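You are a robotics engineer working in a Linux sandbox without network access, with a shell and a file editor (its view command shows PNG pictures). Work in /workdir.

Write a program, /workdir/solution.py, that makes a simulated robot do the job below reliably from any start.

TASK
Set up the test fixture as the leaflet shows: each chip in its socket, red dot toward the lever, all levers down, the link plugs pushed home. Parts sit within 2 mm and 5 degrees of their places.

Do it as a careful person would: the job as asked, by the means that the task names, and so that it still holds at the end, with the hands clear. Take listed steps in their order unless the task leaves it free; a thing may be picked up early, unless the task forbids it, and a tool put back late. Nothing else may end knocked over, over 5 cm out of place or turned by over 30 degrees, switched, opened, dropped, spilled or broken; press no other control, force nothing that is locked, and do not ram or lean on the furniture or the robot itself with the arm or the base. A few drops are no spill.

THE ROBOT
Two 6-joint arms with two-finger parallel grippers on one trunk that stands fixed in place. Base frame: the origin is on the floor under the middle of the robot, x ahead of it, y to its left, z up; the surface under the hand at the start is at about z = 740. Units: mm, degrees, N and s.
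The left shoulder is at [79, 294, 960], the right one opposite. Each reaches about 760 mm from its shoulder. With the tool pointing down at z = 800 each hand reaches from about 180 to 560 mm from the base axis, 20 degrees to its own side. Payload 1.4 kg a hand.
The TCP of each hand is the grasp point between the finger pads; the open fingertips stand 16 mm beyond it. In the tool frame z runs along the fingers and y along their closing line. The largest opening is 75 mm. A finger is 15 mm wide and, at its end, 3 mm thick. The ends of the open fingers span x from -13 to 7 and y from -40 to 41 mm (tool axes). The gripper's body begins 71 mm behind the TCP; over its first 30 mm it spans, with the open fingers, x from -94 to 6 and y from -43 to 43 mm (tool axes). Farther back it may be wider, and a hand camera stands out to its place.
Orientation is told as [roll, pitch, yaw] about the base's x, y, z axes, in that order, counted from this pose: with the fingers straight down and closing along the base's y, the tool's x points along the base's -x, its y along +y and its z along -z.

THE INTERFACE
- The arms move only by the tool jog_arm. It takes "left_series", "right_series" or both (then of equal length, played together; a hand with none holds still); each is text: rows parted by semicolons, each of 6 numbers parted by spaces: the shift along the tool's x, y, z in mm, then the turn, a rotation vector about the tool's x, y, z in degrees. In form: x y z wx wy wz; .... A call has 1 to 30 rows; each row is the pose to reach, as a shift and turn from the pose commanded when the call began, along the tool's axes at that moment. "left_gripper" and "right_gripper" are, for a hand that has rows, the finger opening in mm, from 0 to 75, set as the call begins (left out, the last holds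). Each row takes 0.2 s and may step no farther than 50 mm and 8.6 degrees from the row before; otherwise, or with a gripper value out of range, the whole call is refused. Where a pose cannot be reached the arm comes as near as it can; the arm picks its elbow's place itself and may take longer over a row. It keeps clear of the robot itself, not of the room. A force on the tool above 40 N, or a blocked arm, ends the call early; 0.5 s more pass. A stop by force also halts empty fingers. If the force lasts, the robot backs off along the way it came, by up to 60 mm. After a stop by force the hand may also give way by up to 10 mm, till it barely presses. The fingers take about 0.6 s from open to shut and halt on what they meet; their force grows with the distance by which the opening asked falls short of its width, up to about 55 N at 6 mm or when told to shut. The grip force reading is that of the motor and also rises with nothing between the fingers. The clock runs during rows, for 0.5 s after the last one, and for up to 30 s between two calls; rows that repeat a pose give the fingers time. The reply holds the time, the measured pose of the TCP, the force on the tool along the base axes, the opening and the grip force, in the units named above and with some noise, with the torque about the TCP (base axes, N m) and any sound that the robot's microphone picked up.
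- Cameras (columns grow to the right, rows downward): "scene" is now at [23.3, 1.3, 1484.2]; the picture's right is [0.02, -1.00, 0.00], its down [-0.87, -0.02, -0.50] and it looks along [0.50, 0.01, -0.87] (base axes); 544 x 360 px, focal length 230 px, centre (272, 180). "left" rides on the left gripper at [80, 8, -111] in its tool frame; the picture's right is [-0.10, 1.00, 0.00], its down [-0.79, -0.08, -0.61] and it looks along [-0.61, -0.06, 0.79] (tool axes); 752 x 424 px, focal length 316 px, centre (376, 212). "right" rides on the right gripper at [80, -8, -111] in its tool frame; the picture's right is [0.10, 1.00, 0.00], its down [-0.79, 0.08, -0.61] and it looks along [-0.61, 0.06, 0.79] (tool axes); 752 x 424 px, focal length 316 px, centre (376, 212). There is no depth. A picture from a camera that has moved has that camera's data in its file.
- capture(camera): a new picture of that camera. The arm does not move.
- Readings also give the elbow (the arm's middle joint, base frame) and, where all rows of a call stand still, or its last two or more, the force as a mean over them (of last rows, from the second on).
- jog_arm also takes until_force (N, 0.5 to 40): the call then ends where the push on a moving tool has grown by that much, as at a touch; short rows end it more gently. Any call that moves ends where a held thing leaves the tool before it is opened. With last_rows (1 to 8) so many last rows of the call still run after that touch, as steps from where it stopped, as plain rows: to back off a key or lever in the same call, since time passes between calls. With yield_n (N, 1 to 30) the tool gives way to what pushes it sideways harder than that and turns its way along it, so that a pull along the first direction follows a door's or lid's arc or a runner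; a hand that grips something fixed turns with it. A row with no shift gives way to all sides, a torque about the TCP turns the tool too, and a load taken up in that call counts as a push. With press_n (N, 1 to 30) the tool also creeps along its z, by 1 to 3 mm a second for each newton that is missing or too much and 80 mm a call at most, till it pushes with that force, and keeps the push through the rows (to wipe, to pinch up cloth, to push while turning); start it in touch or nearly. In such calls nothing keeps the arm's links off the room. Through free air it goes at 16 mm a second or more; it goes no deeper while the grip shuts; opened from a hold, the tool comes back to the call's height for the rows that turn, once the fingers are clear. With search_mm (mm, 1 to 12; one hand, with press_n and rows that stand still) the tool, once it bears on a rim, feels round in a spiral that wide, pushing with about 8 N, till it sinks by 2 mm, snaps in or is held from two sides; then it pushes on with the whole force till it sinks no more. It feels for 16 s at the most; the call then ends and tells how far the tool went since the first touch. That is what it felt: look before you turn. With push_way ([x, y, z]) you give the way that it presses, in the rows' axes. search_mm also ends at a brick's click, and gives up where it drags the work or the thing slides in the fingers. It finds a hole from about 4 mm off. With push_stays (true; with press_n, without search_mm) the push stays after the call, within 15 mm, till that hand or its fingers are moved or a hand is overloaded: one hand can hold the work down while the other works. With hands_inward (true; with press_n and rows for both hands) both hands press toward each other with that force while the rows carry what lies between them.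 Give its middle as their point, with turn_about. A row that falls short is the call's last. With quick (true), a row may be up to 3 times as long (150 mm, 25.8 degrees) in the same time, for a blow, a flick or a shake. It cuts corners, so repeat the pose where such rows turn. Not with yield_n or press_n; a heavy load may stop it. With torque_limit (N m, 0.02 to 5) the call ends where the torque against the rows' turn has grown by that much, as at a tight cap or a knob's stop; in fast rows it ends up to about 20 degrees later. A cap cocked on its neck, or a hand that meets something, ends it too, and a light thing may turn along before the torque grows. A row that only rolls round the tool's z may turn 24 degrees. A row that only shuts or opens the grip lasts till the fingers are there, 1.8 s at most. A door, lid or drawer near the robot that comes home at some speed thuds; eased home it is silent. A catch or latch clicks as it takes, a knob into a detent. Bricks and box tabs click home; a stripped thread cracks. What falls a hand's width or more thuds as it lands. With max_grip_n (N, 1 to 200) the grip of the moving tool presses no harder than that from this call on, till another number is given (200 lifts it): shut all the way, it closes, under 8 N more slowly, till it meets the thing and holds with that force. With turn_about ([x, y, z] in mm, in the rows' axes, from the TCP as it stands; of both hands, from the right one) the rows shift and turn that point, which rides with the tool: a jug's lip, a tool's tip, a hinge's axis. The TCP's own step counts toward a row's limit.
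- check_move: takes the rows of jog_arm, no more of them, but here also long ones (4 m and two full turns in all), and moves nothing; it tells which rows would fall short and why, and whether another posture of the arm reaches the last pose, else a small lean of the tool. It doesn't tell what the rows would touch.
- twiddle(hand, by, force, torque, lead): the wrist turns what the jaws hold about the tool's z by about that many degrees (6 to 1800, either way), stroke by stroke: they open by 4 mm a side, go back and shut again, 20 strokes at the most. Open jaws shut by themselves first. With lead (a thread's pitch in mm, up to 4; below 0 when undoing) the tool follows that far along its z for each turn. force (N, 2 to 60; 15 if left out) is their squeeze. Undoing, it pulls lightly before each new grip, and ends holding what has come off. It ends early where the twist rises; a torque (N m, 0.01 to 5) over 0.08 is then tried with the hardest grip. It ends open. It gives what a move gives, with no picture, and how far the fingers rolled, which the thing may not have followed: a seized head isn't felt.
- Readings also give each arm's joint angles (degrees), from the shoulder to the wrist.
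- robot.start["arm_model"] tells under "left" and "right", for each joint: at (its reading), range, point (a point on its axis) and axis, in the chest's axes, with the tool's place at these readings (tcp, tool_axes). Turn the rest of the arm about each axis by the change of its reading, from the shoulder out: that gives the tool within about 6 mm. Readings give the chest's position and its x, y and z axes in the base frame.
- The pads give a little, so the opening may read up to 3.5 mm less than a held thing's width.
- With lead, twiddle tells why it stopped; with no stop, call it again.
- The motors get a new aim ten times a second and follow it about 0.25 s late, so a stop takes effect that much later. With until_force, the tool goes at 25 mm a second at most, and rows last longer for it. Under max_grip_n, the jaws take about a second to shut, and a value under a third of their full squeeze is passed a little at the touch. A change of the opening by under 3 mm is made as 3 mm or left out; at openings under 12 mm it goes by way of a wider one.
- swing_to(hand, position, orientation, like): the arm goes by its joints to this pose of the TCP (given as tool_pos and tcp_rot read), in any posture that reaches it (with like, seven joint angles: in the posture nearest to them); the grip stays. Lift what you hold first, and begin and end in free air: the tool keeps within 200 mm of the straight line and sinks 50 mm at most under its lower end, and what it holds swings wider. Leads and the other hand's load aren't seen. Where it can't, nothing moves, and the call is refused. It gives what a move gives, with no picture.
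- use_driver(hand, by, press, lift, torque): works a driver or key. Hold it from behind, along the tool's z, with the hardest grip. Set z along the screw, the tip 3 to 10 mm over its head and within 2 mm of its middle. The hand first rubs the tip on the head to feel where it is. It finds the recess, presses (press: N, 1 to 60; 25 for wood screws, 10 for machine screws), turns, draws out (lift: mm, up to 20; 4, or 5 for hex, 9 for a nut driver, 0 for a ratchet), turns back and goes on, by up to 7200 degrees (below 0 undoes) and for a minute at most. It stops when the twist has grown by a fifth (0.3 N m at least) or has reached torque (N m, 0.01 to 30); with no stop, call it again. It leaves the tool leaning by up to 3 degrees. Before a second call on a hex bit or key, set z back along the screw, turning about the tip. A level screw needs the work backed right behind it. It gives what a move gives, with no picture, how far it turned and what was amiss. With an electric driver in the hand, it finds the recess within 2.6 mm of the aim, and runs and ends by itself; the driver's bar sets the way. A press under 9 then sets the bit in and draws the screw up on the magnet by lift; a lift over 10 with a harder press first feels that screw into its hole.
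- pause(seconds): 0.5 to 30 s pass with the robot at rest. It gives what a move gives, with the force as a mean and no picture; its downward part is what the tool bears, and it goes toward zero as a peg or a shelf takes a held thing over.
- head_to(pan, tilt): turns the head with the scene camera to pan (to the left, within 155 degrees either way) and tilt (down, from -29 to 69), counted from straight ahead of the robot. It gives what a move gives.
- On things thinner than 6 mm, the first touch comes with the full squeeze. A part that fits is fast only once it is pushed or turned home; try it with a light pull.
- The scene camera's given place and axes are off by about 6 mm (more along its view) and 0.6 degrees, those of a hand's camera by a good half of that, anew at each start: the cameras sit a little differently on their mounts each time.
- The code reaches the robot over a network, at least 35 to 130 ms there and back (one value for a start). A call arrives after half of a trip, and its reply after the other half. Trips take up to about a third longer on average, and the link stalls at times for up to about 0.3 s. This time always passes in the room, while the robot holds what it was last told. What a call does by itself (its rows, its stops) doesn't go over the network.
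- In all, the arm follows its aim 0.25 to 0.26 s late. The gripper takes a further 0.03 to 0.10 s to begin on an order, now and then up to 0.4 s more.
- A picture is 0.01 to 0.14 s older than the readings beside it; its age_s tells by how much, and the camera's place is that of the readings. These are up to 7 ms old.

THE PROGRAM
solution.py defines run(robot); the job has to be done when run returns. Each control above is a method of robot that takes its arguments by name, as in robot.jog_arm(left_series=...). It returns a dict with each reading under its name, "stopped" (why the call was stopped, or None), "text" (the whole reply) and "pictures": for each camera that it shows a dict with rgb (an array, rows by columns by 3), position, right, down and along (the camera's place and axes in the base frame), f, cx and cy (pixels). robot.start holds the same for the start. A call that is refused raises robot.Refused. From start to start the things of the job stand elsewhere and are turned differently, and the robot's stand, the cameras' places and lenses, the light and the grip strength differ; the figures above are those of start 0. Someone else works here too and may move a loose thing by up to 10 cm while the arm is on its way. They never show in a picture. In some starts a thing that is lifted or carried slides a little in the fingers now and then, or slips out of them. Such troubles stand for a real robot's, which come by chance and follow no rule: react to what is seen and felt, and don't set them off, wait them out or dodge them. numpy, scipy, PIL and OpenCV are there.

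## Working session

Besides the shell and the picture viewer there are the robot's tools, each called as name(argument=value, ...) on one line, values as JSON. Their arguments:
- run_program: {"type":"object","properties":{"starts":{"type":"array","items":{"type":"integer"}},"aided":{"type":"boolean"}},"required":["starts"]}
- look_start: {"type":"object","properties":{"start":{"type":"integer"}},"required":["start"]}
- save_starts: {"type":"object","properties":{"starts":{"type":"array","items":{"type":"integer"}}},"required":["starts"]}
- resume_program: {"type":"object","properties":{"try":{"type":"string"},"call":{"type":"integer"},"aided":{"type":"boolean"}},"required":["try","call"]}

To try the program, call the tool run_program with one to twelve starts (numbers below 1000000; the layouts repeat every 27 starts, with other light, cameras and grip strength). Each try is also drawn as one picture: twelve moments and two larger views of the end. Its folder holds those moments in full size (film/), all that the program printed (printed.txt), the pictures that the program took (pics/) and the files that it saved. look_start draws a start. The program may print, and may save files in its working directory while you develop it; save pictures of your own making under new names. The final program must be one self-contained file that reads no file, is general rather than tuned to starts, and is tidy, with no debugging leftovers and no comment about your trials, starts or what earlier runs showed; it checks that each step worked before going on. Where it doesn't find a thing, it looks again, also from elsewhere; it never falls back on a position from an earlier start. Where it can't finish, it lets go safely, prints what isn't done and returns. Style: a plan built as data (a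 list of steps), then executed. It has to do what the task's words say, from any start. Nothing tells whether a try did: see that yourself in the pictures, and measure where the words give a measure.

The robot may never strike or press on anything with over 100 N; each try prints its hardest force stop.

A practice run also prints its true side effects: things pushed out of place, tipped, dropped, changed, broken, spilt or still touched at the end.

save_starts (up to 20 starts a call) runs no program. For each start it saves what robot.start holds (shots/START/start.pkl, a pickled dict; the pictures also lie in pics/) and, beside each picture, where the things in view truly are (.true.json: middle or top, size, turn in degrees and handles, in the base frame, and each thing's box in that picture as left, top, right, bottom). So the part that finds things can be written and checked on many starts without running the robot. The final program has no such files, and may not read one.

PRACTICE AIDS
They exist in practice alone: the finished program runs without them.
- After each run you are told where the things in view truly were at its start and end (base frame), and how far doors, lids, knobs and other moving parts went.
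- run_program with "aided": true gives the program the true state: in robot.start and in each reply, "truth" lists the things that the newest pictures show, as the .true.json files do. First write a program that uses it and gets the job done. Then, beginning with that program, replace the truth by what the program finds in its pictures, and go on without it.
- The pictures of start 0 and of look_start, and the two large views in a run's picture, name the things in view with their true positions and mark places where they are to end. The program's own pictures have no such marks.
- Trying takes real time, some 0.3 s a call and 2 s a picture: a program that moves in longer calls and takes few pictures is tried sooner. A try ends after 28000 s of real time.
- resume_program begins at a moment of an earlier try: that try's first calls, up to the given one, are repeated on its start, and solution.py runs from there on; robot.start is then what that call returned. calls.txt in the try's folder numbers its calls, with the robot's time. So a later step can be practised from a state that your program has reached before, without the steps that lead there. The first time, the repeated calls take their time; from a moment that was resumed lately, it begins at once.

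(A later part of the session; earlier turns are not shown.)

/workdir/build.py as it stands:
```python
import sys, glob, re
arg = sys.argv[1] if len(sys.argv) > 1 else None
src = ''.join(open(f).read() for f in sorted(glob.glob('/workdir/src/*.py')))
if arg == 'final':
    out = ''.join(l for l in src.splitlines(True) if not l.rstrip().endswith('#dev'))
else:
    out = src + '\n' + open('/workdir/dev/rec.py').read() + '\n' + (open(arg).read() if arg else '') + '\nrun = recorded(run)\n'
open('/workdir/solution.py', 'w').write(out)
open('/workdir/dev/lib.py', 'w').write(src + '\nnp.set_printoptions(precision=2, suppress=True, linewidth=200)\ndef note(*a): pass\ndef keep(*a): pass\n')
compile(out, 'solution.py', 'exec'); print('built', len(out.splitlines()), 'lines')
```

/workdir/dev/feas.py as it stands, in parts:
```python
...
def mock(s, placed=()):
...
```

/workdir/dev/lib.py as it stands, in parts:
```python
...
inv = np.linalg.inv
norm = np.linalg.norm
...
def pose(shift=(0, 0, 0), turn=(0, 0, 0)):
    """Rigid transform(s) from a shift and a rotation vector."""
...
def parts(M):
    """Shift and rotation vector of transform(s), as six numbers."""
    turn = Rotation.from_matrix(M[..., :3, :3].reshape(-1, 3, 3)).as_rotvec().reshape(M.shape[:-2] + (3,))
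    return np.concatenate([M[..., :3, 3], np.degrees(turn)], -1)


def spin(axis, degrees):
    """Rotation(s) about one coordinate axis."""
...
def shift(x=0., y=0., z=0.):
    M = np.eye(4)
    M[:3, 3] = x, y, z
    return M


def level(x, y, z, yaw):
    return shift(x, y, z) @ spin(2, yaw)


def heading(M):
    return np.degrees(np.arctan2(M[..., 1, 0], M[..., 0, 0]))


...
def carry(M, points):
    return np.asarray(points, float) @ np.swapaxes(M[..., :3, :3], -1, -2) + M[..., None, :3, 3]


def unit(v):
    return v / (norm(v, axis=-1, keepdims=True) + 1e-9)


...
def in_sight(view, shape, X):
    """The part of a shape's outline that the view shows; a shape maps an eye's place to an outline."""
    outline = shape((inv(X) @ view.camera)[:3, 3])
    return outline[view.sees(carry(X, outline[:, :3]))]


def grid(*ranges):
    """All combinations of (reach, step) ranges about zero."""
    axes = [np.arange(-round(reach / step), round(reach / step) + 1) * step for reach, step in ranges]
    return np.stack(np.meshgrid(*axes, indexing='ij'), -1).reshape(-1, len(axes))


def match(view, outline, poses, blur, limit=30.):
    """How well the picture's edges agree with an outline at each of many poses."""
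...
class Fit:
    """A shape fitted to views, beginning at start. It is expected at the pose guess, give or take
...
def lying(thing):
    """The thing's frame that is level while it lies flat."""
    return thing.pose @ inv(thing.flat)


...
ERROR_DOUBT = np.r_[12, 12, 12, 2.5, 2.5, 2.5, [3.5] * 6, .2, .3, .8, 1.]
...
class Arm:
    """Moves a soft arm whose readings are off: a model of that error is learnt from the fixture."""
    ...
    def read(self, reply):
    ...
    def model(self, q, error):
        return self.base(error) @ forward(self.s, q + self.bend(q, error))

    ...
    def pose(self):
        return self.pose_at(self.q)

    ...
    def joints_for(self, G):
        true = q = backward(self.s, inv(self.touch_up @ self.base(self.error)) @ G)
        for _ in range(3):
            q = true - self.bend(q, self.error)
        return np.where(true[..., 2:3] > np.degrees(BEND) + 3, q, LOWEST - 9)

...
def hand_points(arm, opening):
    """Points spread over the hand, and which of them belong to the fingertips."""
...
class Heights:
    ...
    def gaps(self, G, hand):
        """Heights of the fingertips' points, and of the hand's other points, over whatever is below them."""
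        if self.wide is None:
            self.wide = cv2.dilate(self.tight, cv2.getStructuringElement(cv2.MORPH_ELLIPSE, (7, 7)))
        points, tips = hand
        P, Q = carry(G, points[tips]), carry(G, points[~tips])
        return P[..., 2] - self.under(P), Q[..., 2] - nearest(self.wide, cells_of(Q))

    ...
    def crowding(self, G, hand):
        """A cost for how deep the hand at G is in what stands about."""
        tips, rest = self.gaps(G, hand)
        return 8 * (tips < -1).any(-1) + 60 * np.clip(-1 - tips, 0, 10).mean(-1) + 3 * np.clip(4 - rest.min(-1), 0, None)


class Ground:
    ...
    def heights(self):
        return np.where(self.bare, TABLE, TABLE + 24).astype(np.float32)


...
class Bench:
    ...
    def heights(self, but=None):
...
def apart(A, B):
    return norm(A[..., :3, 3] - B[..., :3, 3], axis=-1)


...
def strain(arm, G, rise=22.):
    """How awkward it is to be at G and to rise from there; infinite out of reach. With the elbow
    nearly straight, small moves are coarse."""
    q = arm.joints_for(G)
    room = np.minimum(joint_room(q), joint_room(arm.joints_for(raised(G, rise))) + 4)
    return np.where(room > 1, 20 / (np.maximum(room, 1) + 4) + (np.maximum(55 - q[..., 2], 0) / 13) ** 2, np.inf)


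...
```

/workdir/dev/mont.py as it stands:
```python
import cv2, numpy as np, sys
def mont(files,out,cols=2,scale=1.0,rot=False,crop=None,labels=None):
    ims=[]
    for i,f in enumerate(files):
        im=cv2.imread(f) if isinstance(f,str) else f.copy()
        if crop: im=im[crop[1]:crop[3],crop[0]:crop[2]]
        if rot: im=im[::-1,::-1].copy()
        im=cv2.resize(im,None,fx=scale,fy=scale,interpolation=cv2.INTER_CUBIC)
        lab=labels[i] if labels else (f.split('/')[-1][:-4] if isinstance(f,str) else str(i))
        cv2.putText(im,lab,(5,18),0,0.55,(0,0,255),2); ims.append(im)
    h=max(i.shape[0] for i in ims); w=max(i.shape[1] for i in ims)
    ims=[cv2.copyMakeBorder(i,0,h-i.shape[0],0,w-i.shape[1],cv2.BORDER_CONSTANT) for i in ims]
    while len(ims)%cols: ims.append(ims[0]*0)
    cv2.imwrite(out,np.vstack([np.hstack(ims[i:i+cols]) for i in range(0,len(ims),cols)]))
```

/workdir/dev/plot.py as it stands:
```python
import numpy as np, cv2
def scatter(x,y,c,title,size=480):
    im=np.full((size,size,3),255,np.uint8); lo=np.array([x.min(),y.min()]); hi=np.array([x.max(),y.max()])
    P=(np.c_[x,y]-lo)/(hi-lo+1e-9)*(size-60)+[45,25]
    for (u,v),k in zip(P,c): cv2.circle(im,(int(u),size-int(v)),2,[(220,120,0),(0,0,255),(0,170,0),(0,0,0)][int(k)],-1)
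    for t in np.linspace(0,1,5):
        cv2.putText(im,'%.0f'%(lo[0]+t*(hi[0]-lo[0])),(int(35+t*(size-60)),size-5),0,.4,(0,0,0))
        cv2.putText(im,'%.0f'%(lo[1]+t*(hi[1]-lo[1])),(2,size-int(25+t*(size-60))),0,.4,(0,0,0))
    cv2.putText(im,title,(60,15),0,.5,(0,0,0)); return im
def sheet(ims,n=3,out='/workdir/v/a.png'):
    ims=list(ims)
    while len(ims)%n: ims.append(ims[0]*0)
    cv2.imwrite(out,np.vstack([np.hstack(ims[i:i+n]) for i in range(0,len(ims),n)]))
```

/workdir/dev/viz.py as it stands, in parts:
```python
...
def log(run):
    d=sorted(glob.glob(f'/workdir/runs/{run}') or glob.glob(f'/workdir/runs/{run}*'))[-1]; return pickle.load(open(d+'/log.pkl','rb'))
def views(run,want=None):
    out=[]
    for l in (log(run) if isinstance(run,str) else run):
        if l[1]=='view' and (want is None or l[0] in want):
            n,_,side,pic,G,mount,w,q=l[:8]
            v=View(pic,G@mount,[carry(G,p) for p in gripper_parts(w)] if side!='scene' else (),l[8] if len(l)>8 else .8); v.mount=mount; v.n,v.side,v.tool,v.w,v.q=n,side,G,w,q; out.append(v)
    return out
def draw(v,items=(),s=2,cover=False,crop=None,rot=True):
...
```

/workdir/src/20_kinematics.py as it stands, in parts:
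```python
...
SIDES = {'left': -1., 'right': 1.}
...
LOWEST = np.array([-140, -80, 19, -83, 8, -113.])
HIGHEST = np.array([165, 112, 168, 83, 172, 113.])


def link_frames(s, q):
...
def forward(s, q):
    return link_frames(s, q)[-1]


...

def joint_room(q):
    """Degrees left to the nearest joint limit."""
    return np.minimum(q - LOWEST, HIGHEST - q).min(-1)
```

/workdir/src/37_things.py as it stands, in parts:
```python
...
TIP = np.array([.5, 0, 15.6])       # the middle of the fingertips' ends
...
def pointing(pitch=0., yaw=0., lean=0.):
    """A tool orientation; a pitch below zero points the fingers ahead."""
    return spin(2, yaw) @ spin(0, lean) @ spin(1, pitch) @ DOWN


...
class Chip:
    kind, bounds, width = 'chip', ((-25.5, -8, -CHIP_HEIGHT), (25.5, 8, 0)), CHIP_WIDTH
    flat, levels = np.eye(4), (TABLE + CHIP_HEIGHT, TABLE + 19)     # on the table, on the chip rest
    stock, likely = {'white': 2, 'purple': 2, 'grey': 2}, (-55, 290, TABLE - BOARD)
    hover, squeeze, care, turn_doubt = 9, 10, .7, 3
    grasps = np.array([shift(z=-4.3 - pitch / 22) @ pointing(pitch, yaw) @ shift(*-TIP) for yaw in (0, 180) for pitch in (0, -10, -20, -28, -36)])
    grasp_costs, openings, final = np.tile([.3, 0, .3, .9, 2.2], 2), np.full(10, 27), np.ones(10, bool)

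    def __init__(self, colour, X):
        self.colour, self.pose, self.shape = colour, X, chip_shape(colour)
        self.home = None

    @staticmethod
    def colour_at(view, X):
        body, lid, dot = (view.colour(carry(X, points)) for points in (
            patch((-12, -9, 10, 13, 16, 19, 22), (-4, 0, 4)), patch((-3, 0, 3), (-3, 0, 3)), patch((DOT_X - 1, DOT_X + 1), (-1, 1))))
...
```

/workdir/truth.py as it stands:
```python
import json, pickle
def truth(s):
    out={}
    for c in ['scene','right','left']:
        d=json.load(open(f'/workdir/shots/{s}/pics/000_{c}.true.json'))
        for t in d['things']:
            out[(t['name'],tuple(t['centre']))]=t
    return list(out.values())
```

```bash
cd /workdir && python3 - <<'E'
import re
p='src/20_kinematics.py'; s=open(p).read()
s=s.replace('''HIGHEST = np.array([165, 112, 168, 83, 172, 113.])
''','''HIGHEST = np.array([165, 112, 168, 83, 172, 113.])
HAND_BALLS = np.array([(-35, 0, -71, 82), (70, 0, -118, 49), (-9, 0, 8, 44)])      # middles (tool frame) and radii
''')
s=s.replace('''def joint_room(q):
    """Degrees left to the nearest joint limit."""
    return np.minimum(q - LOWEST, HIGHEST - q).min(-1)
''','''def body_room(q):
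    """Millimetres between the hand and the robot's own shoulder post, or the beam that carries it."""
    x, y, z = np.moveaxis(carry(forward(SIDES['left'], q), HAND_BALLS[:, :3]), -1, 0)
    beam = norm(np.maximum([x - 159, abs(y) - 437, abs(z - 838)], 0), axis=0)
    post = norm(np.maximum([np.hypot(x - 60, y - 300) - 54, abs(z - 920) - 80], 0), axis=0)
    return (np.minimum(beam, post) - HAND_BALLS[:, 3]).min(-1)


def joint_room(q):
    """Degrees left to the nearest joint limit, or about as many to the robot's body."""
    return np.minimum(np.minimum(q - LOWEST, HIGHEST - q).min(-1), body_room(q) / 2)
''')
open(p,'w').write(s)
p='src/37_things.py'; s=open(p).read()
s=s.replace('''    grasps = np.array([shift(z=-4.3 - pitch / 22) @ pointing(pitch, yaw) @ shift(*-TIP) for yaw in (0, 180) for pitch in (0, -10, -20, -28, -36)])
    grasp_costs, openings, final = np.tile([.3, 0, .3, .9, 2.2], 2), np.full(10, 27), np.ones(10, bool)
''','''    grasps = np.array([shift(z=abs(pitch) / 22 - 4.3) @ pointing(pitch, yaw) @ shift(*-TIP)
                       for yaw in (0, 180) for pitch in (24, 12, 0, -10, -20, -28, -36)])
    grasp_costs, openings, final = np.tile([2.5, 1.5, .3, 0, .3, .9, 2.2], 2), np.full(14, 27), np.ones(14, bool)
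''')
open(p,'w').write(s)
E
python3 build.py && cat > /tmp/c25.py <<'E'
import sys; sys.path.insert(0,'/workdir/dev')
from feas import *
for s in range(27):
    b=mock(s); T=truth(s); rest=[t for t in T if 'rest' in t['name']]
    if not rest: continue
    R=level(*rest[0]['centre'][:2],759,rest[0]['yaw'])
    line=[]
    for x in (-48,0,48):
        for y in (-40,40):
            X=R@shift(x,y)@spin(2,90); c=np.array([strain(a,X@Chip.grasps)+Chip.grasp_costs for a in b.arms])
            line.append('%s %d %.1f'%(X[:2,3].round() if s==25 else '',c.argmin(),c.min()))
            if s==25: print(X[:2,3].round(),c[0].round(1), body_room(b.arms[0].joints_for(X@Chip.grasps)).round())
    print(s,line)
E
python3 /tmp/c25.py
```

```text
built 1795 lines
0 [' 3 0.3', ' 3 0.4', ' 3 0.3', ' 3 0.4', ' 3 0.3', ' 3 0.4']
1 [' 3 0.3', ' 3 0.4', ' 3 0.3', ' 3 0.4', ' 3 0.3', ' 3 0.4']
3 [' 3 0.3', ' 3 0.4', ' 3 0.4', ' 3 0.5', ' 3 0.4', ' 3 0.6']
5 [' 3 0.4', ' 3 0.5', ' 3 0.4', ' 3 0.5', ' 3 0.3', ' 3 0.5']
6 [' 3 0.5', ' 4 0.8', ' 3 0.4', ' 3 0.6', ' 3 0.4', ' 3 0.5']
7 [' 3 0.4', ' 3 0.4', ' 3 0.4', ' 3 0.4', ' 3 0.5', ' 3 0.3']
15 [' 3 0.5', ' 5 1.3', ' 3 0.5', ' 5 1.3', ' 3 0.5', ' 5 1.3']
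17 [' 3 0.4', ' 3 0.6', ' 3 0.4', ' 4 0.7', ' 3 0.5', ' 4 0.8']
20 [' 3 0.7', ' 3 0.3', ' 3 0.6', ' 3 0.3', ' 3 0.5', ' 3 0.4']
22 [' 3 0.5', ' 3 0.4', ' 3 0.5', ' 3 0.3', ' 3 0.5', ' 3 0.4']
23 [' 3 0.5', ' 3 0.3', ' 3 0.4', ' 3 0.4', ' 3 0.3', ' 3 0.4']
24 [' 3 0.4', ' 3 0.5', ' 3 0.4', ' 3 0.5', ' 3 0.3', ' 3 0.4']
[122. 485.] [3.6 3.3 inf inf inf inf inf inf inf inf inf inf inf inf] [ 29.  14.  -0. -15. -30. -46. -54. -64. -77. -68. -52. -36. -24. -12.]
[144. 562.] [3.3 2.1 1.4 3.7 inf inf inf inf inf inf inf inf inf inf] [ 85.  57.  28.   3. -23. -43. -35. -20.  -8.   9.  24.  40.  52.  64.]
[168. 472.] [3.8 4.2 inf inf inf inf inf inf inf inf inf inf inf inf] [ 23.   7. -11. -26. -41. -53. -66. -64. -77. -79. -64. -48. -36. -23.]
[190. 548.] [3.3 2.2 1.8 inf inf inf inf inf inf inf inf inf inf inf] [ 77.  49.  19.  -5. -29. -46. -35. -31. -19.  -2.  14.  31.  43.  56.]
[214. 458.] [3.5 3.  3.8 inf inf inf inf inf inf inf inf inf inf inf] [ 33.  18.   3.  -9. -20. -28. -32. -42. -41. -37. -32. -24. -16.  -7.]
[236. 535.] [3.3 2.1 1.3 1.7 inf inf inf inf inf inf inf inf inf inf] [ 86.  60.  34.  15.   1.  -6.  -6. -12.  -3.  11.  25.  40.  52.  64.]
25 ['[122. 485.] 1 3.3', '[144. 562.] 2 1.4', '[168. 472.] 0 3.8', '[190. 548.] 2 1.8', '[214. 458.] 1 3.0', '[236. 535.] 2 1.3']
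```

```bash
cd /workdir && cat > /tmp/hp.py <<'E'
import sys; sys.path.insert(0,'/workdir/dev')
from feas import *
import lib
rows=[]
for pitch in (30, 22, 12, 0, -12, -22, -30, -36, -41, -46):
    for yaw in (0, 14, -14, 28, -28, 90, 102, 78):
        along=yaw>45
        for flip in (0, 180) if pitch < -20 or not along else ():
            for lean in (0,12,-12): rows.append((pitch,yaw+flip,lean))
for s in range(27):
    b=mock(s)
    for p in b.things:
        if type(p) is not Plug: continue
        H=b.heights(p); poses=p.pose@p.grasps; best=[]
        for arm in b.arms:
            st=strain(arm,poses)
            for k in np.flatnonzero(np.isfinite(st)):
                hp=hand_points(arm,p.openings[k]) if (arm.side,p.openings[k]) not in globals().setdefault('C',{}) else C[arm.side,p.openings[k]]
                C[arm.side,p.openings[k]]=hp
                t,r=H.gaps(poses[k],hp); best.append((st[k]+p.grasp_costs[k]+H.crowding(poses[k],hp),arm.side[0],rows[k],st[k],p.grasp_costs[k],t.min(),r.min(),arm.joints_for(poses[k])[2]))
        best.sort(key=lambda x:x[0])
        if not best or best[0][0]>4.5:
            print(s,p.colour,(inv(b.fixture)@lying(p))[:2,3].round(),round(heading(inv(b.fixture)@lying(p))),*['%.1f %s %s st%.1f g%.1f tips%.0f rest%.0f J4 %.0f |'%x for x in best[:2]])
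E
python3 /tmp/hp.py
```

```text
1 red [114.  11.] -130 8.9 l (-36, 102, -12) st0.9 g5.0 tips4 rest3 J4 48 | 11.2 l (-36, 90, -12) st3.7 g4.5 tips2 rest3 J4 34 |
15 blue [ 223. -312.] -100 9.6 r (-46, 102, -12) st4.1 g5.5 tips4 rest7 J4 33 | 9.8 r (-46, 78, 12) st4.3 g5.5 tips4 rest4 J4 32 |
16 white [-185. -305.] -139 5.0 r (-30, 102, 0) st1.5 g3.5 tips-0 rest21 J4 153 | 5.5 r (-36, 102, 0) st1.7 g3.8 tips4 rest19 J4 158 |
18 yellow [116. -44.] -126 18.5 r (-36, 152, 12) st2.2 g3.1 tips1 rest-0 J4 40 | 21.4 l (-36, 102, -12) st6.8 g5.0 tips4 rest1 J4 26 |
22 blue [153.  71.] 172 33.6 r (-46, 258, -12) st7.5 g5.5 tips4 rest-3 J4 25 | 38.7 l (-46, 152, 12) st1.4 g3.6 tips1 rest-7 J4 44 |
24 white [136. -84.] -104 6.3 l (-36, 102, -12) st1.3 g5.0 tips4 rest5 J4 45 | 6.4 l (-36, 90, -12) st1.9 g4.5 tips4 rest5 J4 41 |
25 yellow [  68. -282.] 86 47.8 l (-30, 258, -12) st1.2 g4.7 tips-12 rest5 J4 46 | 52.1 l (-36, 258, -12) st0.5 g5.0 tips-12 rest3 J4 58 |
26 yellow [143. -16.] -128 5.6 r (-36, 180, -12) st3.6 g2.0 tips1 rest7 J4 34 | 6.8 r (-36, 166, -12) st4.2 g2.6 tips1 rest7 J4 32 |
```

```bash
cd /workdir && grep -n "STEP" runs/023_start55/out.txt | tail -5; grep -n "STEP" runs/023_start76/out.txt | tail -5; n=$(grep -n "STEP red" runs/023_start55/out.txt | cut -d: -f1); tail -n +$n runs/023_start55/out.txt | sed 's/  */ /g; s/\[ /[/g' | cut -c1-130 | head -40; echo; n=$(grep -n "STEP blue" runs/023_start76/out.txt | cut -d: -f1); tail -n +$n runs/023_start76/out.txt | sed 's/  */ /g; s/\[ /[/g' | cut -c1-130 | head -40
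```

```text
379:[372] STEP lever 3 down
402:[401] STEP lever 4 down
428:[438] STEP lever 5 down
446:[461] STEP lever 6 down
468:[487] STEP red plug home in jack A
592:[698] STEP lever 6 down
615:[725] STEP white plug home in jack F
673:[801] STEP blue plug home in jack D
769:[908] STEP yellow plug home in jack C
819:[978] STEP red plug home in jack A
[487] STEP red plug home in jack A
[490] sight right 0.92 184 [-1.51 -1.84 -0.05 0.25 -0.23 0.2 ] 0.67
[492] sight right 0.94 283 [-0.48 1.59 0.71 0.03 0.11 -0.2 ] 0.39
[492] plug red 0.87 40 [620.33 40.49 745.36] -128.52
[492] TROUBLE the red plug is not where it was
[495] sight right 0.91 183 [-0.1 -1.45 0.2 0.25 0.08 0.1 ] 0.51
[495] plug red 0.89 32 [619.77 39.8 745.85] -129.51
[495] plug yellow 0.89 32 [619.68 39.71 745.93] -129.62
[495] plug white 0.58 30 [797.79 145.73 745.89] -152.17
[495] plug red 0.32 21 [582.83 19.4 785.61] -44.76
[495] plug yellow 0.52 23 [546.24 41.6 785.97] -0.34
[495] plug white 0.38 23 [847.57 104.99 785.6 ] 10.86
[497] sight right 0.84 83 [-1.01 -0.17 -0.39 0.17 -0.13 -0.04] 0.46
[499] sight right 1.0 223 [0.63 1.71 0.62 0.01 -0.22 -0.11] 0.46
[499] plug red 0.94 32 [620.29 40.39 745.62] -130.56
[499] plug white 0.5 26 [873.08 -188.15 746.73] 166.02
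[502] sight right 0.86 254 [2.04 -0.76 -0.13 0.02 0.09 0.12] 0.5
[502] plug white 0.87 59 [381.9 -97.25 745.19] 68.71
[502] plug red 0.34 22 [559.61 145.96 785.88] 179.92
[502] plug white 0.35 24 [391.28 -72.38 785.56] 72.52
[504] sight right 0.94 376 [-2.1 -0.3 -0.21 0.13 -0.09 -0.25] 0.52
[504] plug red 0.86 36 [619.86 40.27 745.72] -129.18
[504] plug white 0.8 61 [382.08 -96.5 745.27] 67.97
[504] plug red 0.36 23 [583.68 17.5 785.71] -139.61
[504] plug yellow 0.38 26 [553.16 44.04 786.68] -0.3
[504] plug blue 0.31 22 [548.1 -2. 786.01] 164.03
[504] plug white 0.51 34 [435.25 -45.62 784.68] 179.75
[509] sight left 1.0 17 [-2.54 0.12 -0. -0. -0.05 0.19] 0.58
[509] plug red 0.68 27 [618.34 40.13 746.23] -130.45
[509] plug yellow 0.69 27 [618.49 39.66 746.06] -128.28
[509] plug white 0.41 26 [784.76 47.85 745.96] 47.36
[511] sight left 0.99 327 [-4.04 -2.75 3.6 0.1 0.42 0.26] 0.58
[511] plug red 0.7 30 [620.22 39.76 745.57] -127.96
[511] plug yellow 0.72 31 [620.19 39.66 745.53] -127.94
[511] plug white 0.58 22 [507.49 196.06 746.54] 179.94
[516] sight right 1.0 35 [1.38 0.88 0.32 -0.14 -0. 0.09] 0.53
[516] plug blue 0.61 46 [557.32 -196.41 745.86] -64.58
[516] plug white 0.5 34 [446.95 -235.88 747.31] 6.01
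[518] sight right 1.0 31 [0.63 -0.34 -0.98 -0.04 0.19 0.07] 0.53
[518] plug white 0.31 23 [252.65 105.5 746.72] -2.86

[801] STEP blue plug home in jack D
[803] sight right 0.92 48 [0.7 -1.38 -1.48 0.02 -0.27 0.14] 0.66
[805] sight right 0.16 18 [-0.27 1.09 1.52 0.03 0.28 -0.48] 0.66
[805] TROUBLE the blue plug is not where it was
[808] sight right 0.15 10 [0.53 -1.29 2.63 0.16 0.02 -0.26] 0.66
[808] plug blue 0.95 62 [668.37 6.1 746.88] 172.38
[810] sight right 0.14 3 [-2.21 3.89 -3.99 -0.11 0.12 0.12] 0.66
[812] sight right 0.14 12 [-0.58 0.62 -2.03 -0.14 0.01 -0.07] 0.66
[812] plug blue 0.4 25 [680.15 3.19 746.73] 174.45
[812] TROUBLE the blue plug is not where it was
[815] sight right 0.72 52 [0.19 -1.95 0.44 0.23 -0.12 0.03] 0.66
[817] sight right 0.85 69 [0.5 -1.94 -0.83 0.26 -0.11 0.11] 0.66
[817] plug blue 1.0 63 [658.61 6.54 745.05] 172.75
[819] sight right 0.9 46 [1.8 -1.13 -1.68 -0.01 -0.24 0.12] 0.66
[821] sight right 0.16 17 [0.61 -5.35 -4.85 -0.35 -0.13 0.12] 0.66
[821] TROUBLE the blue plug is not where it was
[824] sight right 0.15 8 [-1.02 -3.71 2.44 0.17 -0.09 0.01] 0.66
[824] plug blue 0.94 61 [670.31 5.46 746.94] 172.18
[826] sight right 0.14 7 [-1.16 -0.32 -3.43 -0.1 0.05 -0.17] 0.66
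[828] sight right 0.2 15 [-0.04 -4.08 -3.25 -0.47 -0.26 0.02] 0.66
[828] plug blue 0.9 57 [672.07 2.99 747.28] 172.48
[828] route blue 76.63 right 365 [672.07 2.99 747.28] 172.48
[830] sight right 0.05 2 [0.05 -0.64 0.2 -0.01 -0.01 -0.02] 0.66
[830] again 0.94 51 [2.27 -2.39 0.38 0.01 0.01 -0.5 ] [683.01 3.85 746.88] False
[832] sight right 0.09 7 [0.54 -3.02 -0.64 -0.03 -0.12 0.14] 0.66
[832] again 0.49 26 [1.4 -0.26 -0.05 -0.02 -0.01 -0.34] [681.65 4.23 746.45] False
[832] again 0.49 26 [0.75 -0.48 -0.2 -0.37 -0.49 0.05] [682.33 4.44 746.18] False
[832] TROUBLE the blue plug is not where it was
[835] sight right 0.73 51 [0.05 1.21 -0.1 0.15 -0.02 -0.15] 0.66
[837] sight right 0.85 63 [0.58 -1.77 -0.93 0.2 -0.11 0.1 ] 0.66
[837] plug blue 0.92 60 [659.26 6.62 744.64] 171.57
[839] sight right 0.93 52 [2.09 -0.89 -1.87 0.03 -0.26 0.12] 0.66
[841] sight right 0.15 18 [-0.87 -0.38 1.46 -0.09 0.06 -0.16] 0.66
[841] plug blue 0.37 26 [675.3 2.11 747.85] 40.95
[841] TROUBLE the blue plug is not where it was
[844] sight right 0.15 8 [-0.71 -3.44 2.52 0.2 -0.07 0.01] 0.66
[844] plug blue 0.94 61 [670.5 5.59 747.35] 171.88
[846] sight right 0.24 8 [0.27 -1.44 1.67 0.02 0.01 -0.21] 0.66
[848] sight right 0.28 19 [-1.42 2.45 4.98 -0.13 -0.04 -0.07] 0.66
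[848] plug blue 0.42 26 [676.62 6.42 746.07] -97.61
```

```bash
cd /workdir && cat dev/show.py dev/viz.py; cat exp/p3.py
```

```text
import sys; sys.path.insert(0,'/workdir/dev')
from viz import *
run=sys.argv[1]; ns=[int(a) for a in sys.argv[2].split(',')]
s=float(sys.argv[3]) if len(sys.argv)>3 else 2
w,h=(int(a) for a in sys.argv[4].split('x')) if len(sys.argv)>4 else (240,170)
V=[v for v in views(run,ns if len(ns)!=2 else range(ns[0],ns[1]+1)) if v.side!='scene']
ims=[draw(v,s=s,crop=(carry(v.tool,[(0,0,18)])[0],w,h) if w<700 else None) for v in V]
mont(ims,'v/a.png',max(1,int(1500//(w*s))),labels=[f'{v.n} {v.side[0]}' for v in V])
import sys, pickle, glob; sys.path.insert(0,'/workdir/dev'); sys.path.insert(0,'/workdir')
from lib import *
from mont import mont
def log(run):
    d=sorted(glob.glob(f'/workdir/runs/{run}') or glob.glob(f'/workdir/runs/{run}*'))[-1]; return pickle.load(open(d+'/log.pkl','rb'))
def views(run,want=None):
    out=[]
    for l in (log(run) if isinstance(run,str) else run):
        if l[1]=='view' and (want is None or l[0] in want):
            n,_,side,pic,G,mount,w,q=l[:8]
            v=View(pic,G@mount,[carry(G,p) for p in gripper_parts(w)] if side!='scene' else (),l[8] if len(l)>8 else .8); v.mount=mount; v.n,v.side,v.tool,v.w,v.q=n,side,G,w,q; out.append(v)
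    return out
def draw(v,items=(),s=2,cover=False,crop=None,rot=True):
    im=v.rgb[...,::-1].astype(np.uint8)
    if cover: im=im.copy(); im[v.open==0,2]=140
    im=cv2.resize(im,None,fx=s,fy=s,interpolation=cv2.INTER_CUBIC)
    for k,(shape,X) in enumerate(items):
        for u in v.pixels(carry(X,in_sight(v,shape,X)[:,:3])):
            cv2.circle(im,tuple(np.rint(((u+.5)*s-.5)*16).astype(int).clip(-1e6,1e6).astype(int).tolist()),16,[(0,0,255),(0,255,0),(255,0,255),(0,255,255)][k%4],-1,cv2.LINE_AA,4)
    if crop is not None:
        c=v.pixels(np.array([crop[0]]))[0]*s; im=cv2.getRectSubPix(im,(int(crop[1]*s),int(crop[2]*s)),tuple(c.tolist()))
    return im[::-1,::-1].copy() if rot else im
def top(v,X,hx,hy,k=6):
    g=np.stack(np.meshgrid(np.arange(-hx,hx,1/k),np.arange(hy,-hy,-1/k)),-1); P=carry(X,np.c_[g.reshape(-1,2),np.zeros(g.size//2)])
    return cv2.remap(v.rgb[...,::-1].astype(np.uint8),v.pixels(P).reshape(g.shape).astype(np.float32),None,cv2.INTER_CUBIC)
def run(robot):
    b = Bench(robot); b.get_bearings(); keep('fixture', b.fixture)
    for k, c in ((2, 'yellow'), (3, 'blue'), (5, 'white'), (0, 'red')):
        try:
            note('STEP', c); put_plug(b, k, c)
        except Trouble as t: print(c, t)
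    for arm in b.arms: b.park(arm)
```

```bash
cd /workdir && cat > /tmp/sv.py <<'E'
import sys; sys.path.insert(0,'/workdir/dev')
from viz import *
run=sys.argv[1]; ns=[int(a) for a in sys.argv[2].split(',')]
L=log(run); F=[l[2] for l in L if l[1]=='fixture'][0]
V=[v for v in views(L,ns) if v.side!='scene']
for v in V: print(v.n,v.q.round(),v.camera[:3,3].round())
mont([draw(v,[(fixture_shape,F)],s=1) for v in V],'/workdir/v/a.png',2,labels=[f'{v.n} {v.side[0]}' for v in V])
E
cp /tmp/sv.py dev/sv.py; python3 dev/sv.py 023_start76 803,805,808,817,828,830,832,810
```

```text
803 [ 30.  71.  38.  24. 101.  10.] [518. -37. 837.]
805 [ 24.  75.  31.  30.  71. -22.] [ 570. -113.  834.]
808 [27. 69. 28. 42. 91. -1.] [512. -82. 900.]
810 [ 30.  78.  24.  30. 101.   9.] [529. -34. 833.]
817 [29. 63. 39. 36. 91. -1.] [499. -75. 898.]
828 [ 26.  77.  26.  29.  81. -11.] [559. -89. 833.]
830 [ 31.  80.  26.  25. 106.  -3.] [539. -51. 811.]
832 [ 31.  80.  29.  22. 107.  -2.] [536. -49. 797.]
```

View /workdir/v/a.png

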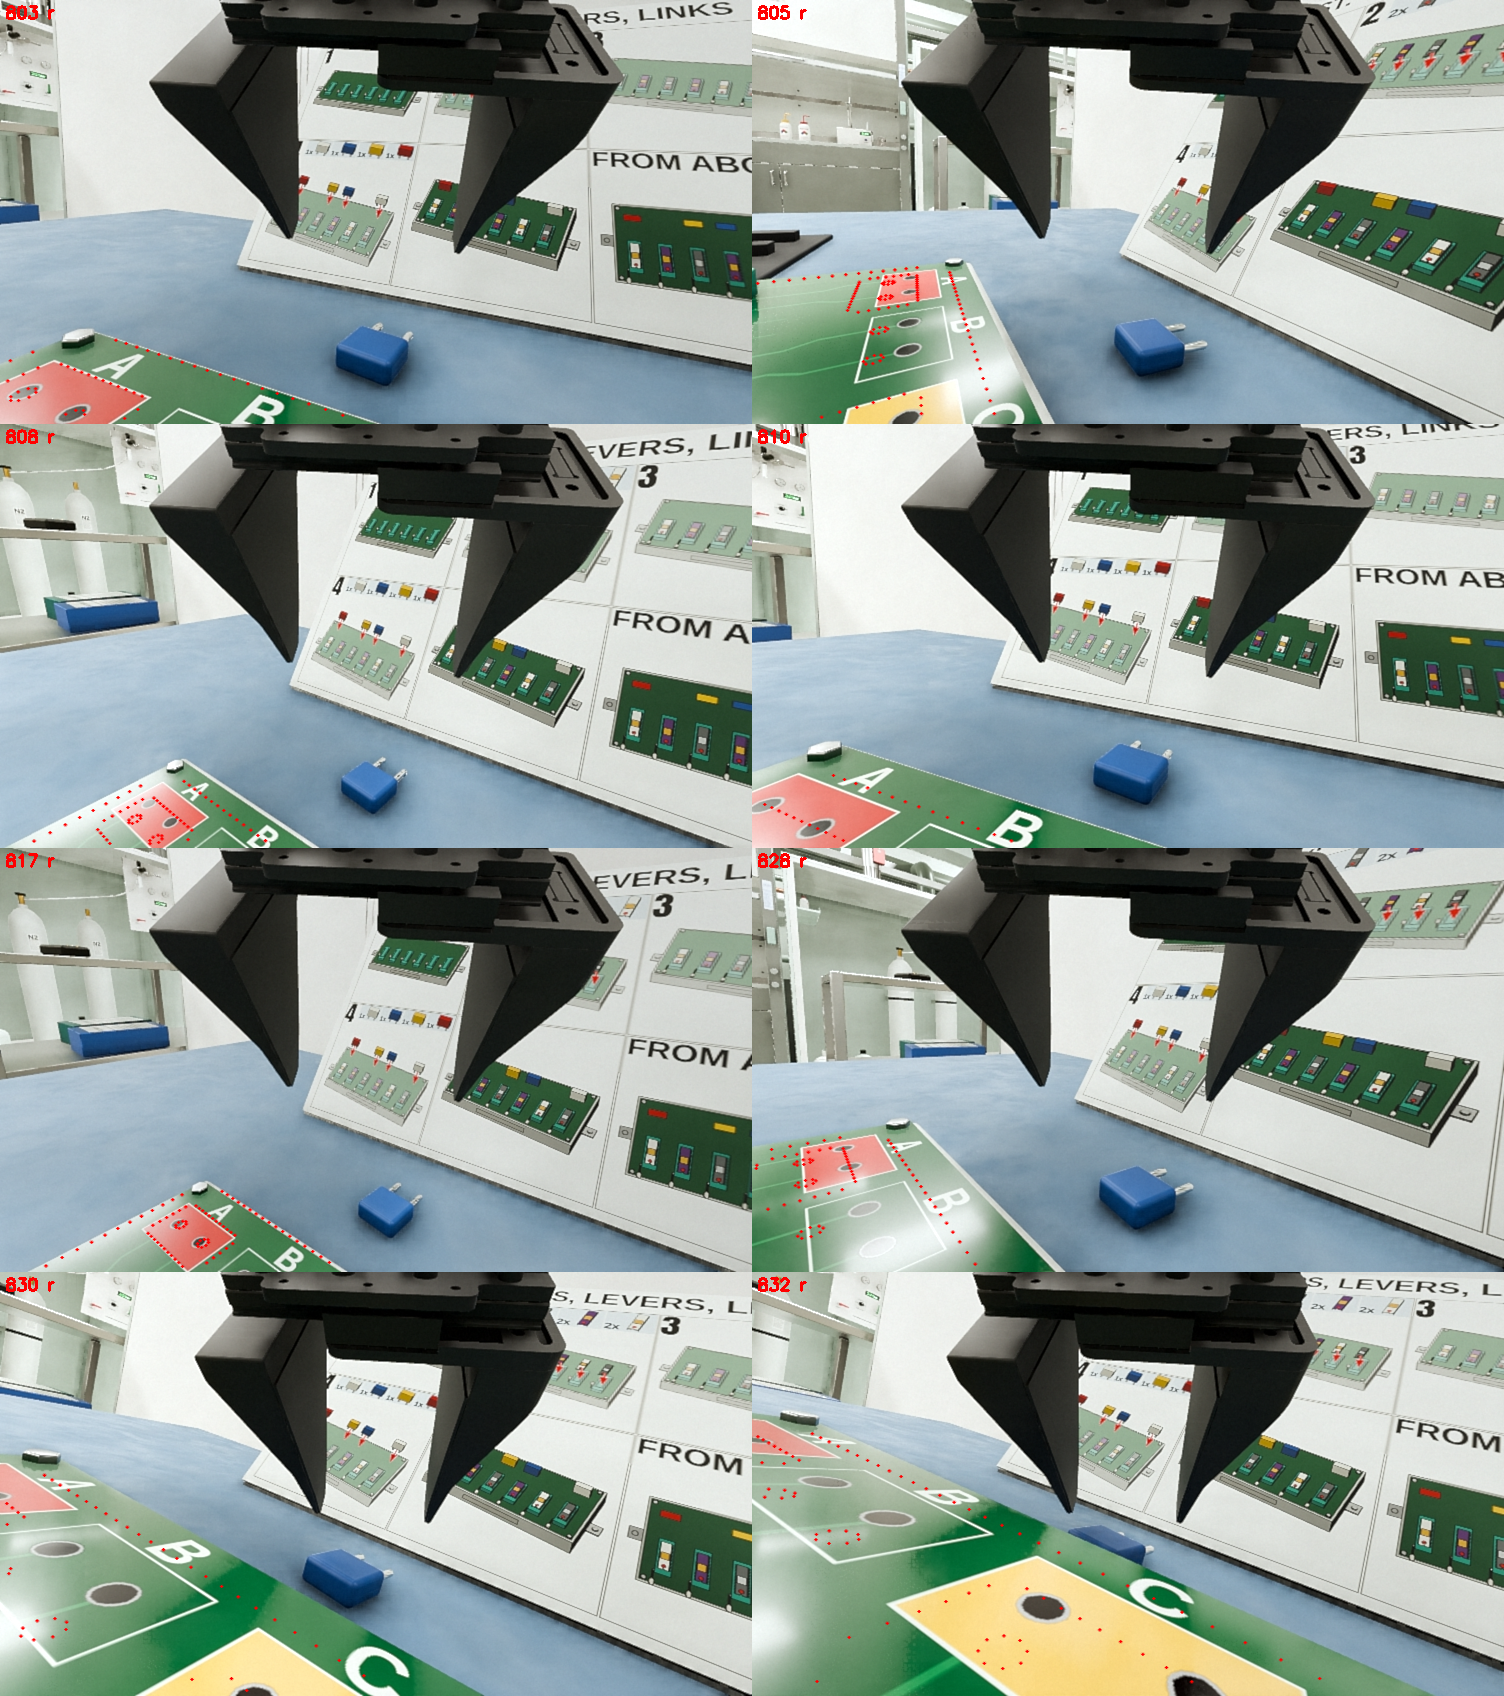

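```bash
cd /workdir && cat > /tmp/wf.py <<'E'
import sys; sys.path.insert(0,'/workdir/dev')
from viz import *
run=sys.argv[1]; a,b=int(sys.argv[2]),int(sys.argv[3])
L=log(run); F=[l[2] for l in L if l[1]=='fixture'][0]
calls={l[0]:l for l in L if l[1]=='call'}
for v in views(L,range(a,b)):
    if v.side=='scene': continue
    o=in_sight(v,fixture_shape,F)
    if len(o)<30: continue
    poses=pose(grid((18,2),(18,2),(12,2)))@F
    sc=match(v,o[::2],poses,2); best=None
    for _ in range(4):
        st=poses[sc.argmax()]; f=Fit([v],fixture_shape,F,(10,10,10,1,1,1),v.tool,st,small=False); sc[apart(poses,st)<6]=-99
        if best is None or f.share*f.count>best.share*best.count: best=f
    G=F@inv(best.pose)@v.tool; s=SIDES[v.side]
    R=forward(s,v.q)
    print(v.n,v.side[0],v.q.round(),round(best.share,2),best.count,'cam corr',((G@v.mount)[:3,3]-v.camera[:3,3]).round(1),parts(G@inv(v.tool))[3:].round(1),'model-read',(v.camera[:3,3]-(R@v.mount)[:3,3]).round(1),parts(v.tool@inv(R))[3:].round(1))
E
python3 /tmp/wf.py 023_start76 800 850
```

```text
801 r [13. 49. 70. 39. 95. 11.] 0.87 267 cam corr [-0.  -0.1 -1.2] [-0. -0. -0.] model-read [-3.7  3.7  1.9] [ 0.6  3.4 -1.5]
803 r [ 30.  71.  38.  24. 101.  10.] 0.92 48 cam corr [-1.4 -1.4 -0.7] [ 0.3 -0.5 -0.1] model-read [-3.3 -2.4 -5.2] [-0.5  3.8 -0.7]
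805 r [ 24.  75.  31.  30.  71. -22.] 0.77 95 cam corr [-7.6  2.5 -1.5] [-0.2  0.4  0.2] model-read [-5.8 -2.6 -5.8] [-0.6  4.5 -0.9]
808 r [27. 69. 28. 42. 91. -1.] 0.86 66 cam corr [-7.   0.2 -3.1] [-0.2  0.1 -0.2] model-read [-4.3 -1.7 -3.5] [-0.5  4.  -1. ]
812 r [ 26.  76.  28.  28.  81. -11.] 0.89 83 cam corr [-9.2  2.1 -2.9] [-0.2  0.4  0.1] model-read [-5.  -2.5 -5.7] [-0.5  4.3 -0.8]
815 r [27. 57. 58. 17. 91. -1.] 0.72 52 cam corr [ 0.2 -1.1 -0.6] [-0.2 -0.3 -0.3] model-read [-4.5 -1.8 -4.7] [-0.4  4.  -0.8]
817 r [29. 63. 39. 36. 91. -1.] 0.85 69 cam corr [-0.9 -1.3  0.3] [-0.2 -0.3 -0.4] model-read [-4.2 -1.9 -3.4] [-0.6  3.9 -1. ]
819 r [ 30.  72.  36.  24. 101.  10.] 0.92 47 cam corr [-2.3 -1.5 -1.2] [ 0.3 -0.5 -0. ] model-read [-3.2 -2.5 -5.4] [-0.6  3.8 -0.7]
821 r [ 24.  77.  27.  32.  71. -22.] 0.79 93 cam corr [-9.6  3.  -2.8] [-0.2  0.6  0.3] model-read [-5.8 -2.7 -6. ] [-0.6  4.5 -0.9]
824 r [27. 71. 25. 44. 91. -1.] 0.86 65 cam corr [-8.6  0.5 -3.1] [-0.1  0.1 -0.2] model-read [-4.3 -1.7 -3.6] [-0.5  4.  -1. ]
826 r [28. 75. 30. 26. 91. -1.] 0.91 62 cam corr [-6.5 -0.3 -2.5] [ 0.1 -0.  -0.2] model-read [-4.1 -2.4 -5.5] [-0.5  4.1 -0.8]
828 r [ 26.  77.  26.  29.  81. -11.] 0.89 86 cam corr [-9.7  1.8 -2.6] [-0.1  0.6  0.1] model-read [-5.  -2.4 -5.6] [-0.5  4.3 -0.8]
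830 r [ 31.  80.  26.  25. 106.  -3.] 0.65 46 cam corr [-7.5 -0.2 -2.9] [ 0.3 -0.   0.3] model-read [-2.7 -2.9 -6.3] [-0.6  3.7 -0.6]
832 r [ 31.  80.  29.  22. 107.  -2.] 0.65 66 cam corr [-6.9 -1.  -1.2] [ 0.   0.4 -0.3] model-read [-2.6 -3.  -6.3] [-0.6  3.7 -0.6]
835 r [27. 57. 58. 17. 91. -1.] 0.74 52 cam corr [-1.   1.4 -0.1] [-0.2 -0.2 -0.1] model-read [-4.5 -1.8 -4.7] [-0.4  4.  -0.8]
837 r [28. 63. 39. 37. 91. -1.] 0.85 63 cam corr [-1.1 -1.3  0.2] [-0.1 -0.3 -0.3] model-read [-4.3 -1.9 -3.5] [-0.6  3.9 -1. ]
839 r [ 30.  73.  35.  24. 101.  10.] 0.95 53 cam corr [-2.7 -1.2 -1.2] [ 0.2 -0.5 -0.1] model-read [-3.2 -2.5 -5.3] [-0.6  3.8 -0.7]
841 r [ 24.  77.  27.  31.  71. -22.] 0.85 116 cam corr [-10.1   1.9  -4.4] [-0.2  1.1  0.2] model-read [-5.7 -2.7 -5.9] [-0.6  4.5 -0.9]
844 r [27. 71. 24. 44. 91. -1.] 0.86 66 cam corr [-8.9  0.5 -3.3] [-0.1  0.1 -0.2] model-read [-4.3 -1.7 -3.6] [-0.5  4.  -1. ]
846 r [27. 76. 29. 27. 91. -1.] 0.93 57 cam corr [-7.   0.  -2.5] [ 0.1 -0.  -0.2] model-read [-4.1 -2.4 -5.5] [-0.5  4.1 -0.7]
848 r [ 25.  78.  24.  30.  81. -11.] 0.86 82 cam corr [-11.    2.   -2.2] [-0.2  0.6  0. ] model-read [-5.  -2.4 -5.8] [-0.5  4.3 -0.8]
```

```bash
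cd /workdir && cat > /tmp/sg.py <<'E'
import sys; sys.path.insert(0,'/workdir/dev')
from viz import *
run=sys.argv[1]
L=log(run); F=[l[2] for l in L if l[1]=='fixture'][0]; out=[]; last=None
for l in L:
    if l[1]=='call' and l[2]=='jog_arm': last=l[4]
    if l[1]!='view' or l[2]=='scene' or l[0]<25: continue
    v=views([l])[0]
    o=in_sight(v,fixture_shape,F)
    if len(o)<45: continue
    best=Fit([v],fixture_shape,F,(10,10,10,1,1,1),v.tool,small=False)
    if best.share<.7 and v.q[2]<45:
        poses=pose(grid((18,2),(18,2),(12,2)))@F
        sc=match(v,o[::2],poses,2)
        for _ in range(3):
            st=poses[sc.argmax()]; f=Fit([v],fixture_shape,F,(10,10,10,1,1,1),v.tool,st,small=False); sc[apart(poses,st)<6]=-99
            if f.share*f.count>best.share*best.count: best=f
    if best.share>.7 and best.count>40: out.append((v.n,v.side,v.q,F@inv(best.pose)@v.tool,best.information,best.count))
pickle.dump((F,out),open(f'/tmp/sg_{run}.pkl','wb')); print(len(out))
E
python3 /tmp/sg.py 023_start76; cat > /tmp/sg2.py <<'E'
import sys; sys.path.insert(0,'/workdir/dev')
from viz import *
from plot import *
F,out=pickle.load(open(f'/tmp/sg_{sys.argv[1]}.pkl','rb')); ims=[]
for side in SIDES:
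    o=[x for x in out if x[1]==side]; a=Arm.__new__(Arm); a.s=SIDES[side]; a.hub=F
    q=np.array([x[2] for x in o]); G=np.array([x[3] for x in o])
    W=np.array([np.linalg.cholesky(inv(inv(x[4]+1e-6*np.eye(6))+np.diag([.8,.8,.8,.15,.15,.15])**2)).T for x in o])
    for use in (q[:,2]>40, q[:,2]>0):
        def f(e):
            m=np.einsum('nij,nj->ni',W,parts(inv(G)@a.model(q,e*ERROR_DOUBT)))[use]; return np.r_[(m/(1+(m**2).sum(1,keepdims=True)/40)**.25).ravel(),e]
        r=least_squares(f,np.zeros(16)); e=r.x*ERROR_DOUBT; print(side,use.sum(),round(r.cost),e.round(1))
        d=G[:,:3,3]-a.model(q,e)[:,:3,3]; u=unit(G[:,:2,3]-[60,-300*a.s]); rad=(d[:,:2]*u).sum(1)
        ims.append(scatter(q[:,2],rad.clip(-15,15),use,side+' radial vs J4'))
sheet(ims,2)
E
python3 /tmp/sg2.py 023_start76
```

```text
248
left 108 173 [-12.2   7.3   6.   -0.1  -0.6   0.4   0.8  -0.6   0.4  -3.6   0.7   0.6   0.1   0.    0.4   1.1]
left 108 173 [-12.2   7.3   6.   -0.1  -0.6   0.4   0.8  -0.6   0.4  -3.6   0.7   0.6   0.1   0.    0.4   1.1]
right 105 219 [10.4  4.7  3.7  0.1 -1.1  0.1 -0.5 -0.2  0.4  3.1 -1.   1.5  0.1 -0.   0.5  1.3]
right 140 806 [ 8.4  3.6  4.   0.3 -1.1  0.1 -0.4 -0.1  0.2  3.5 -0.9  1.7  0.1 -0.1  0.9  0.5]
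```

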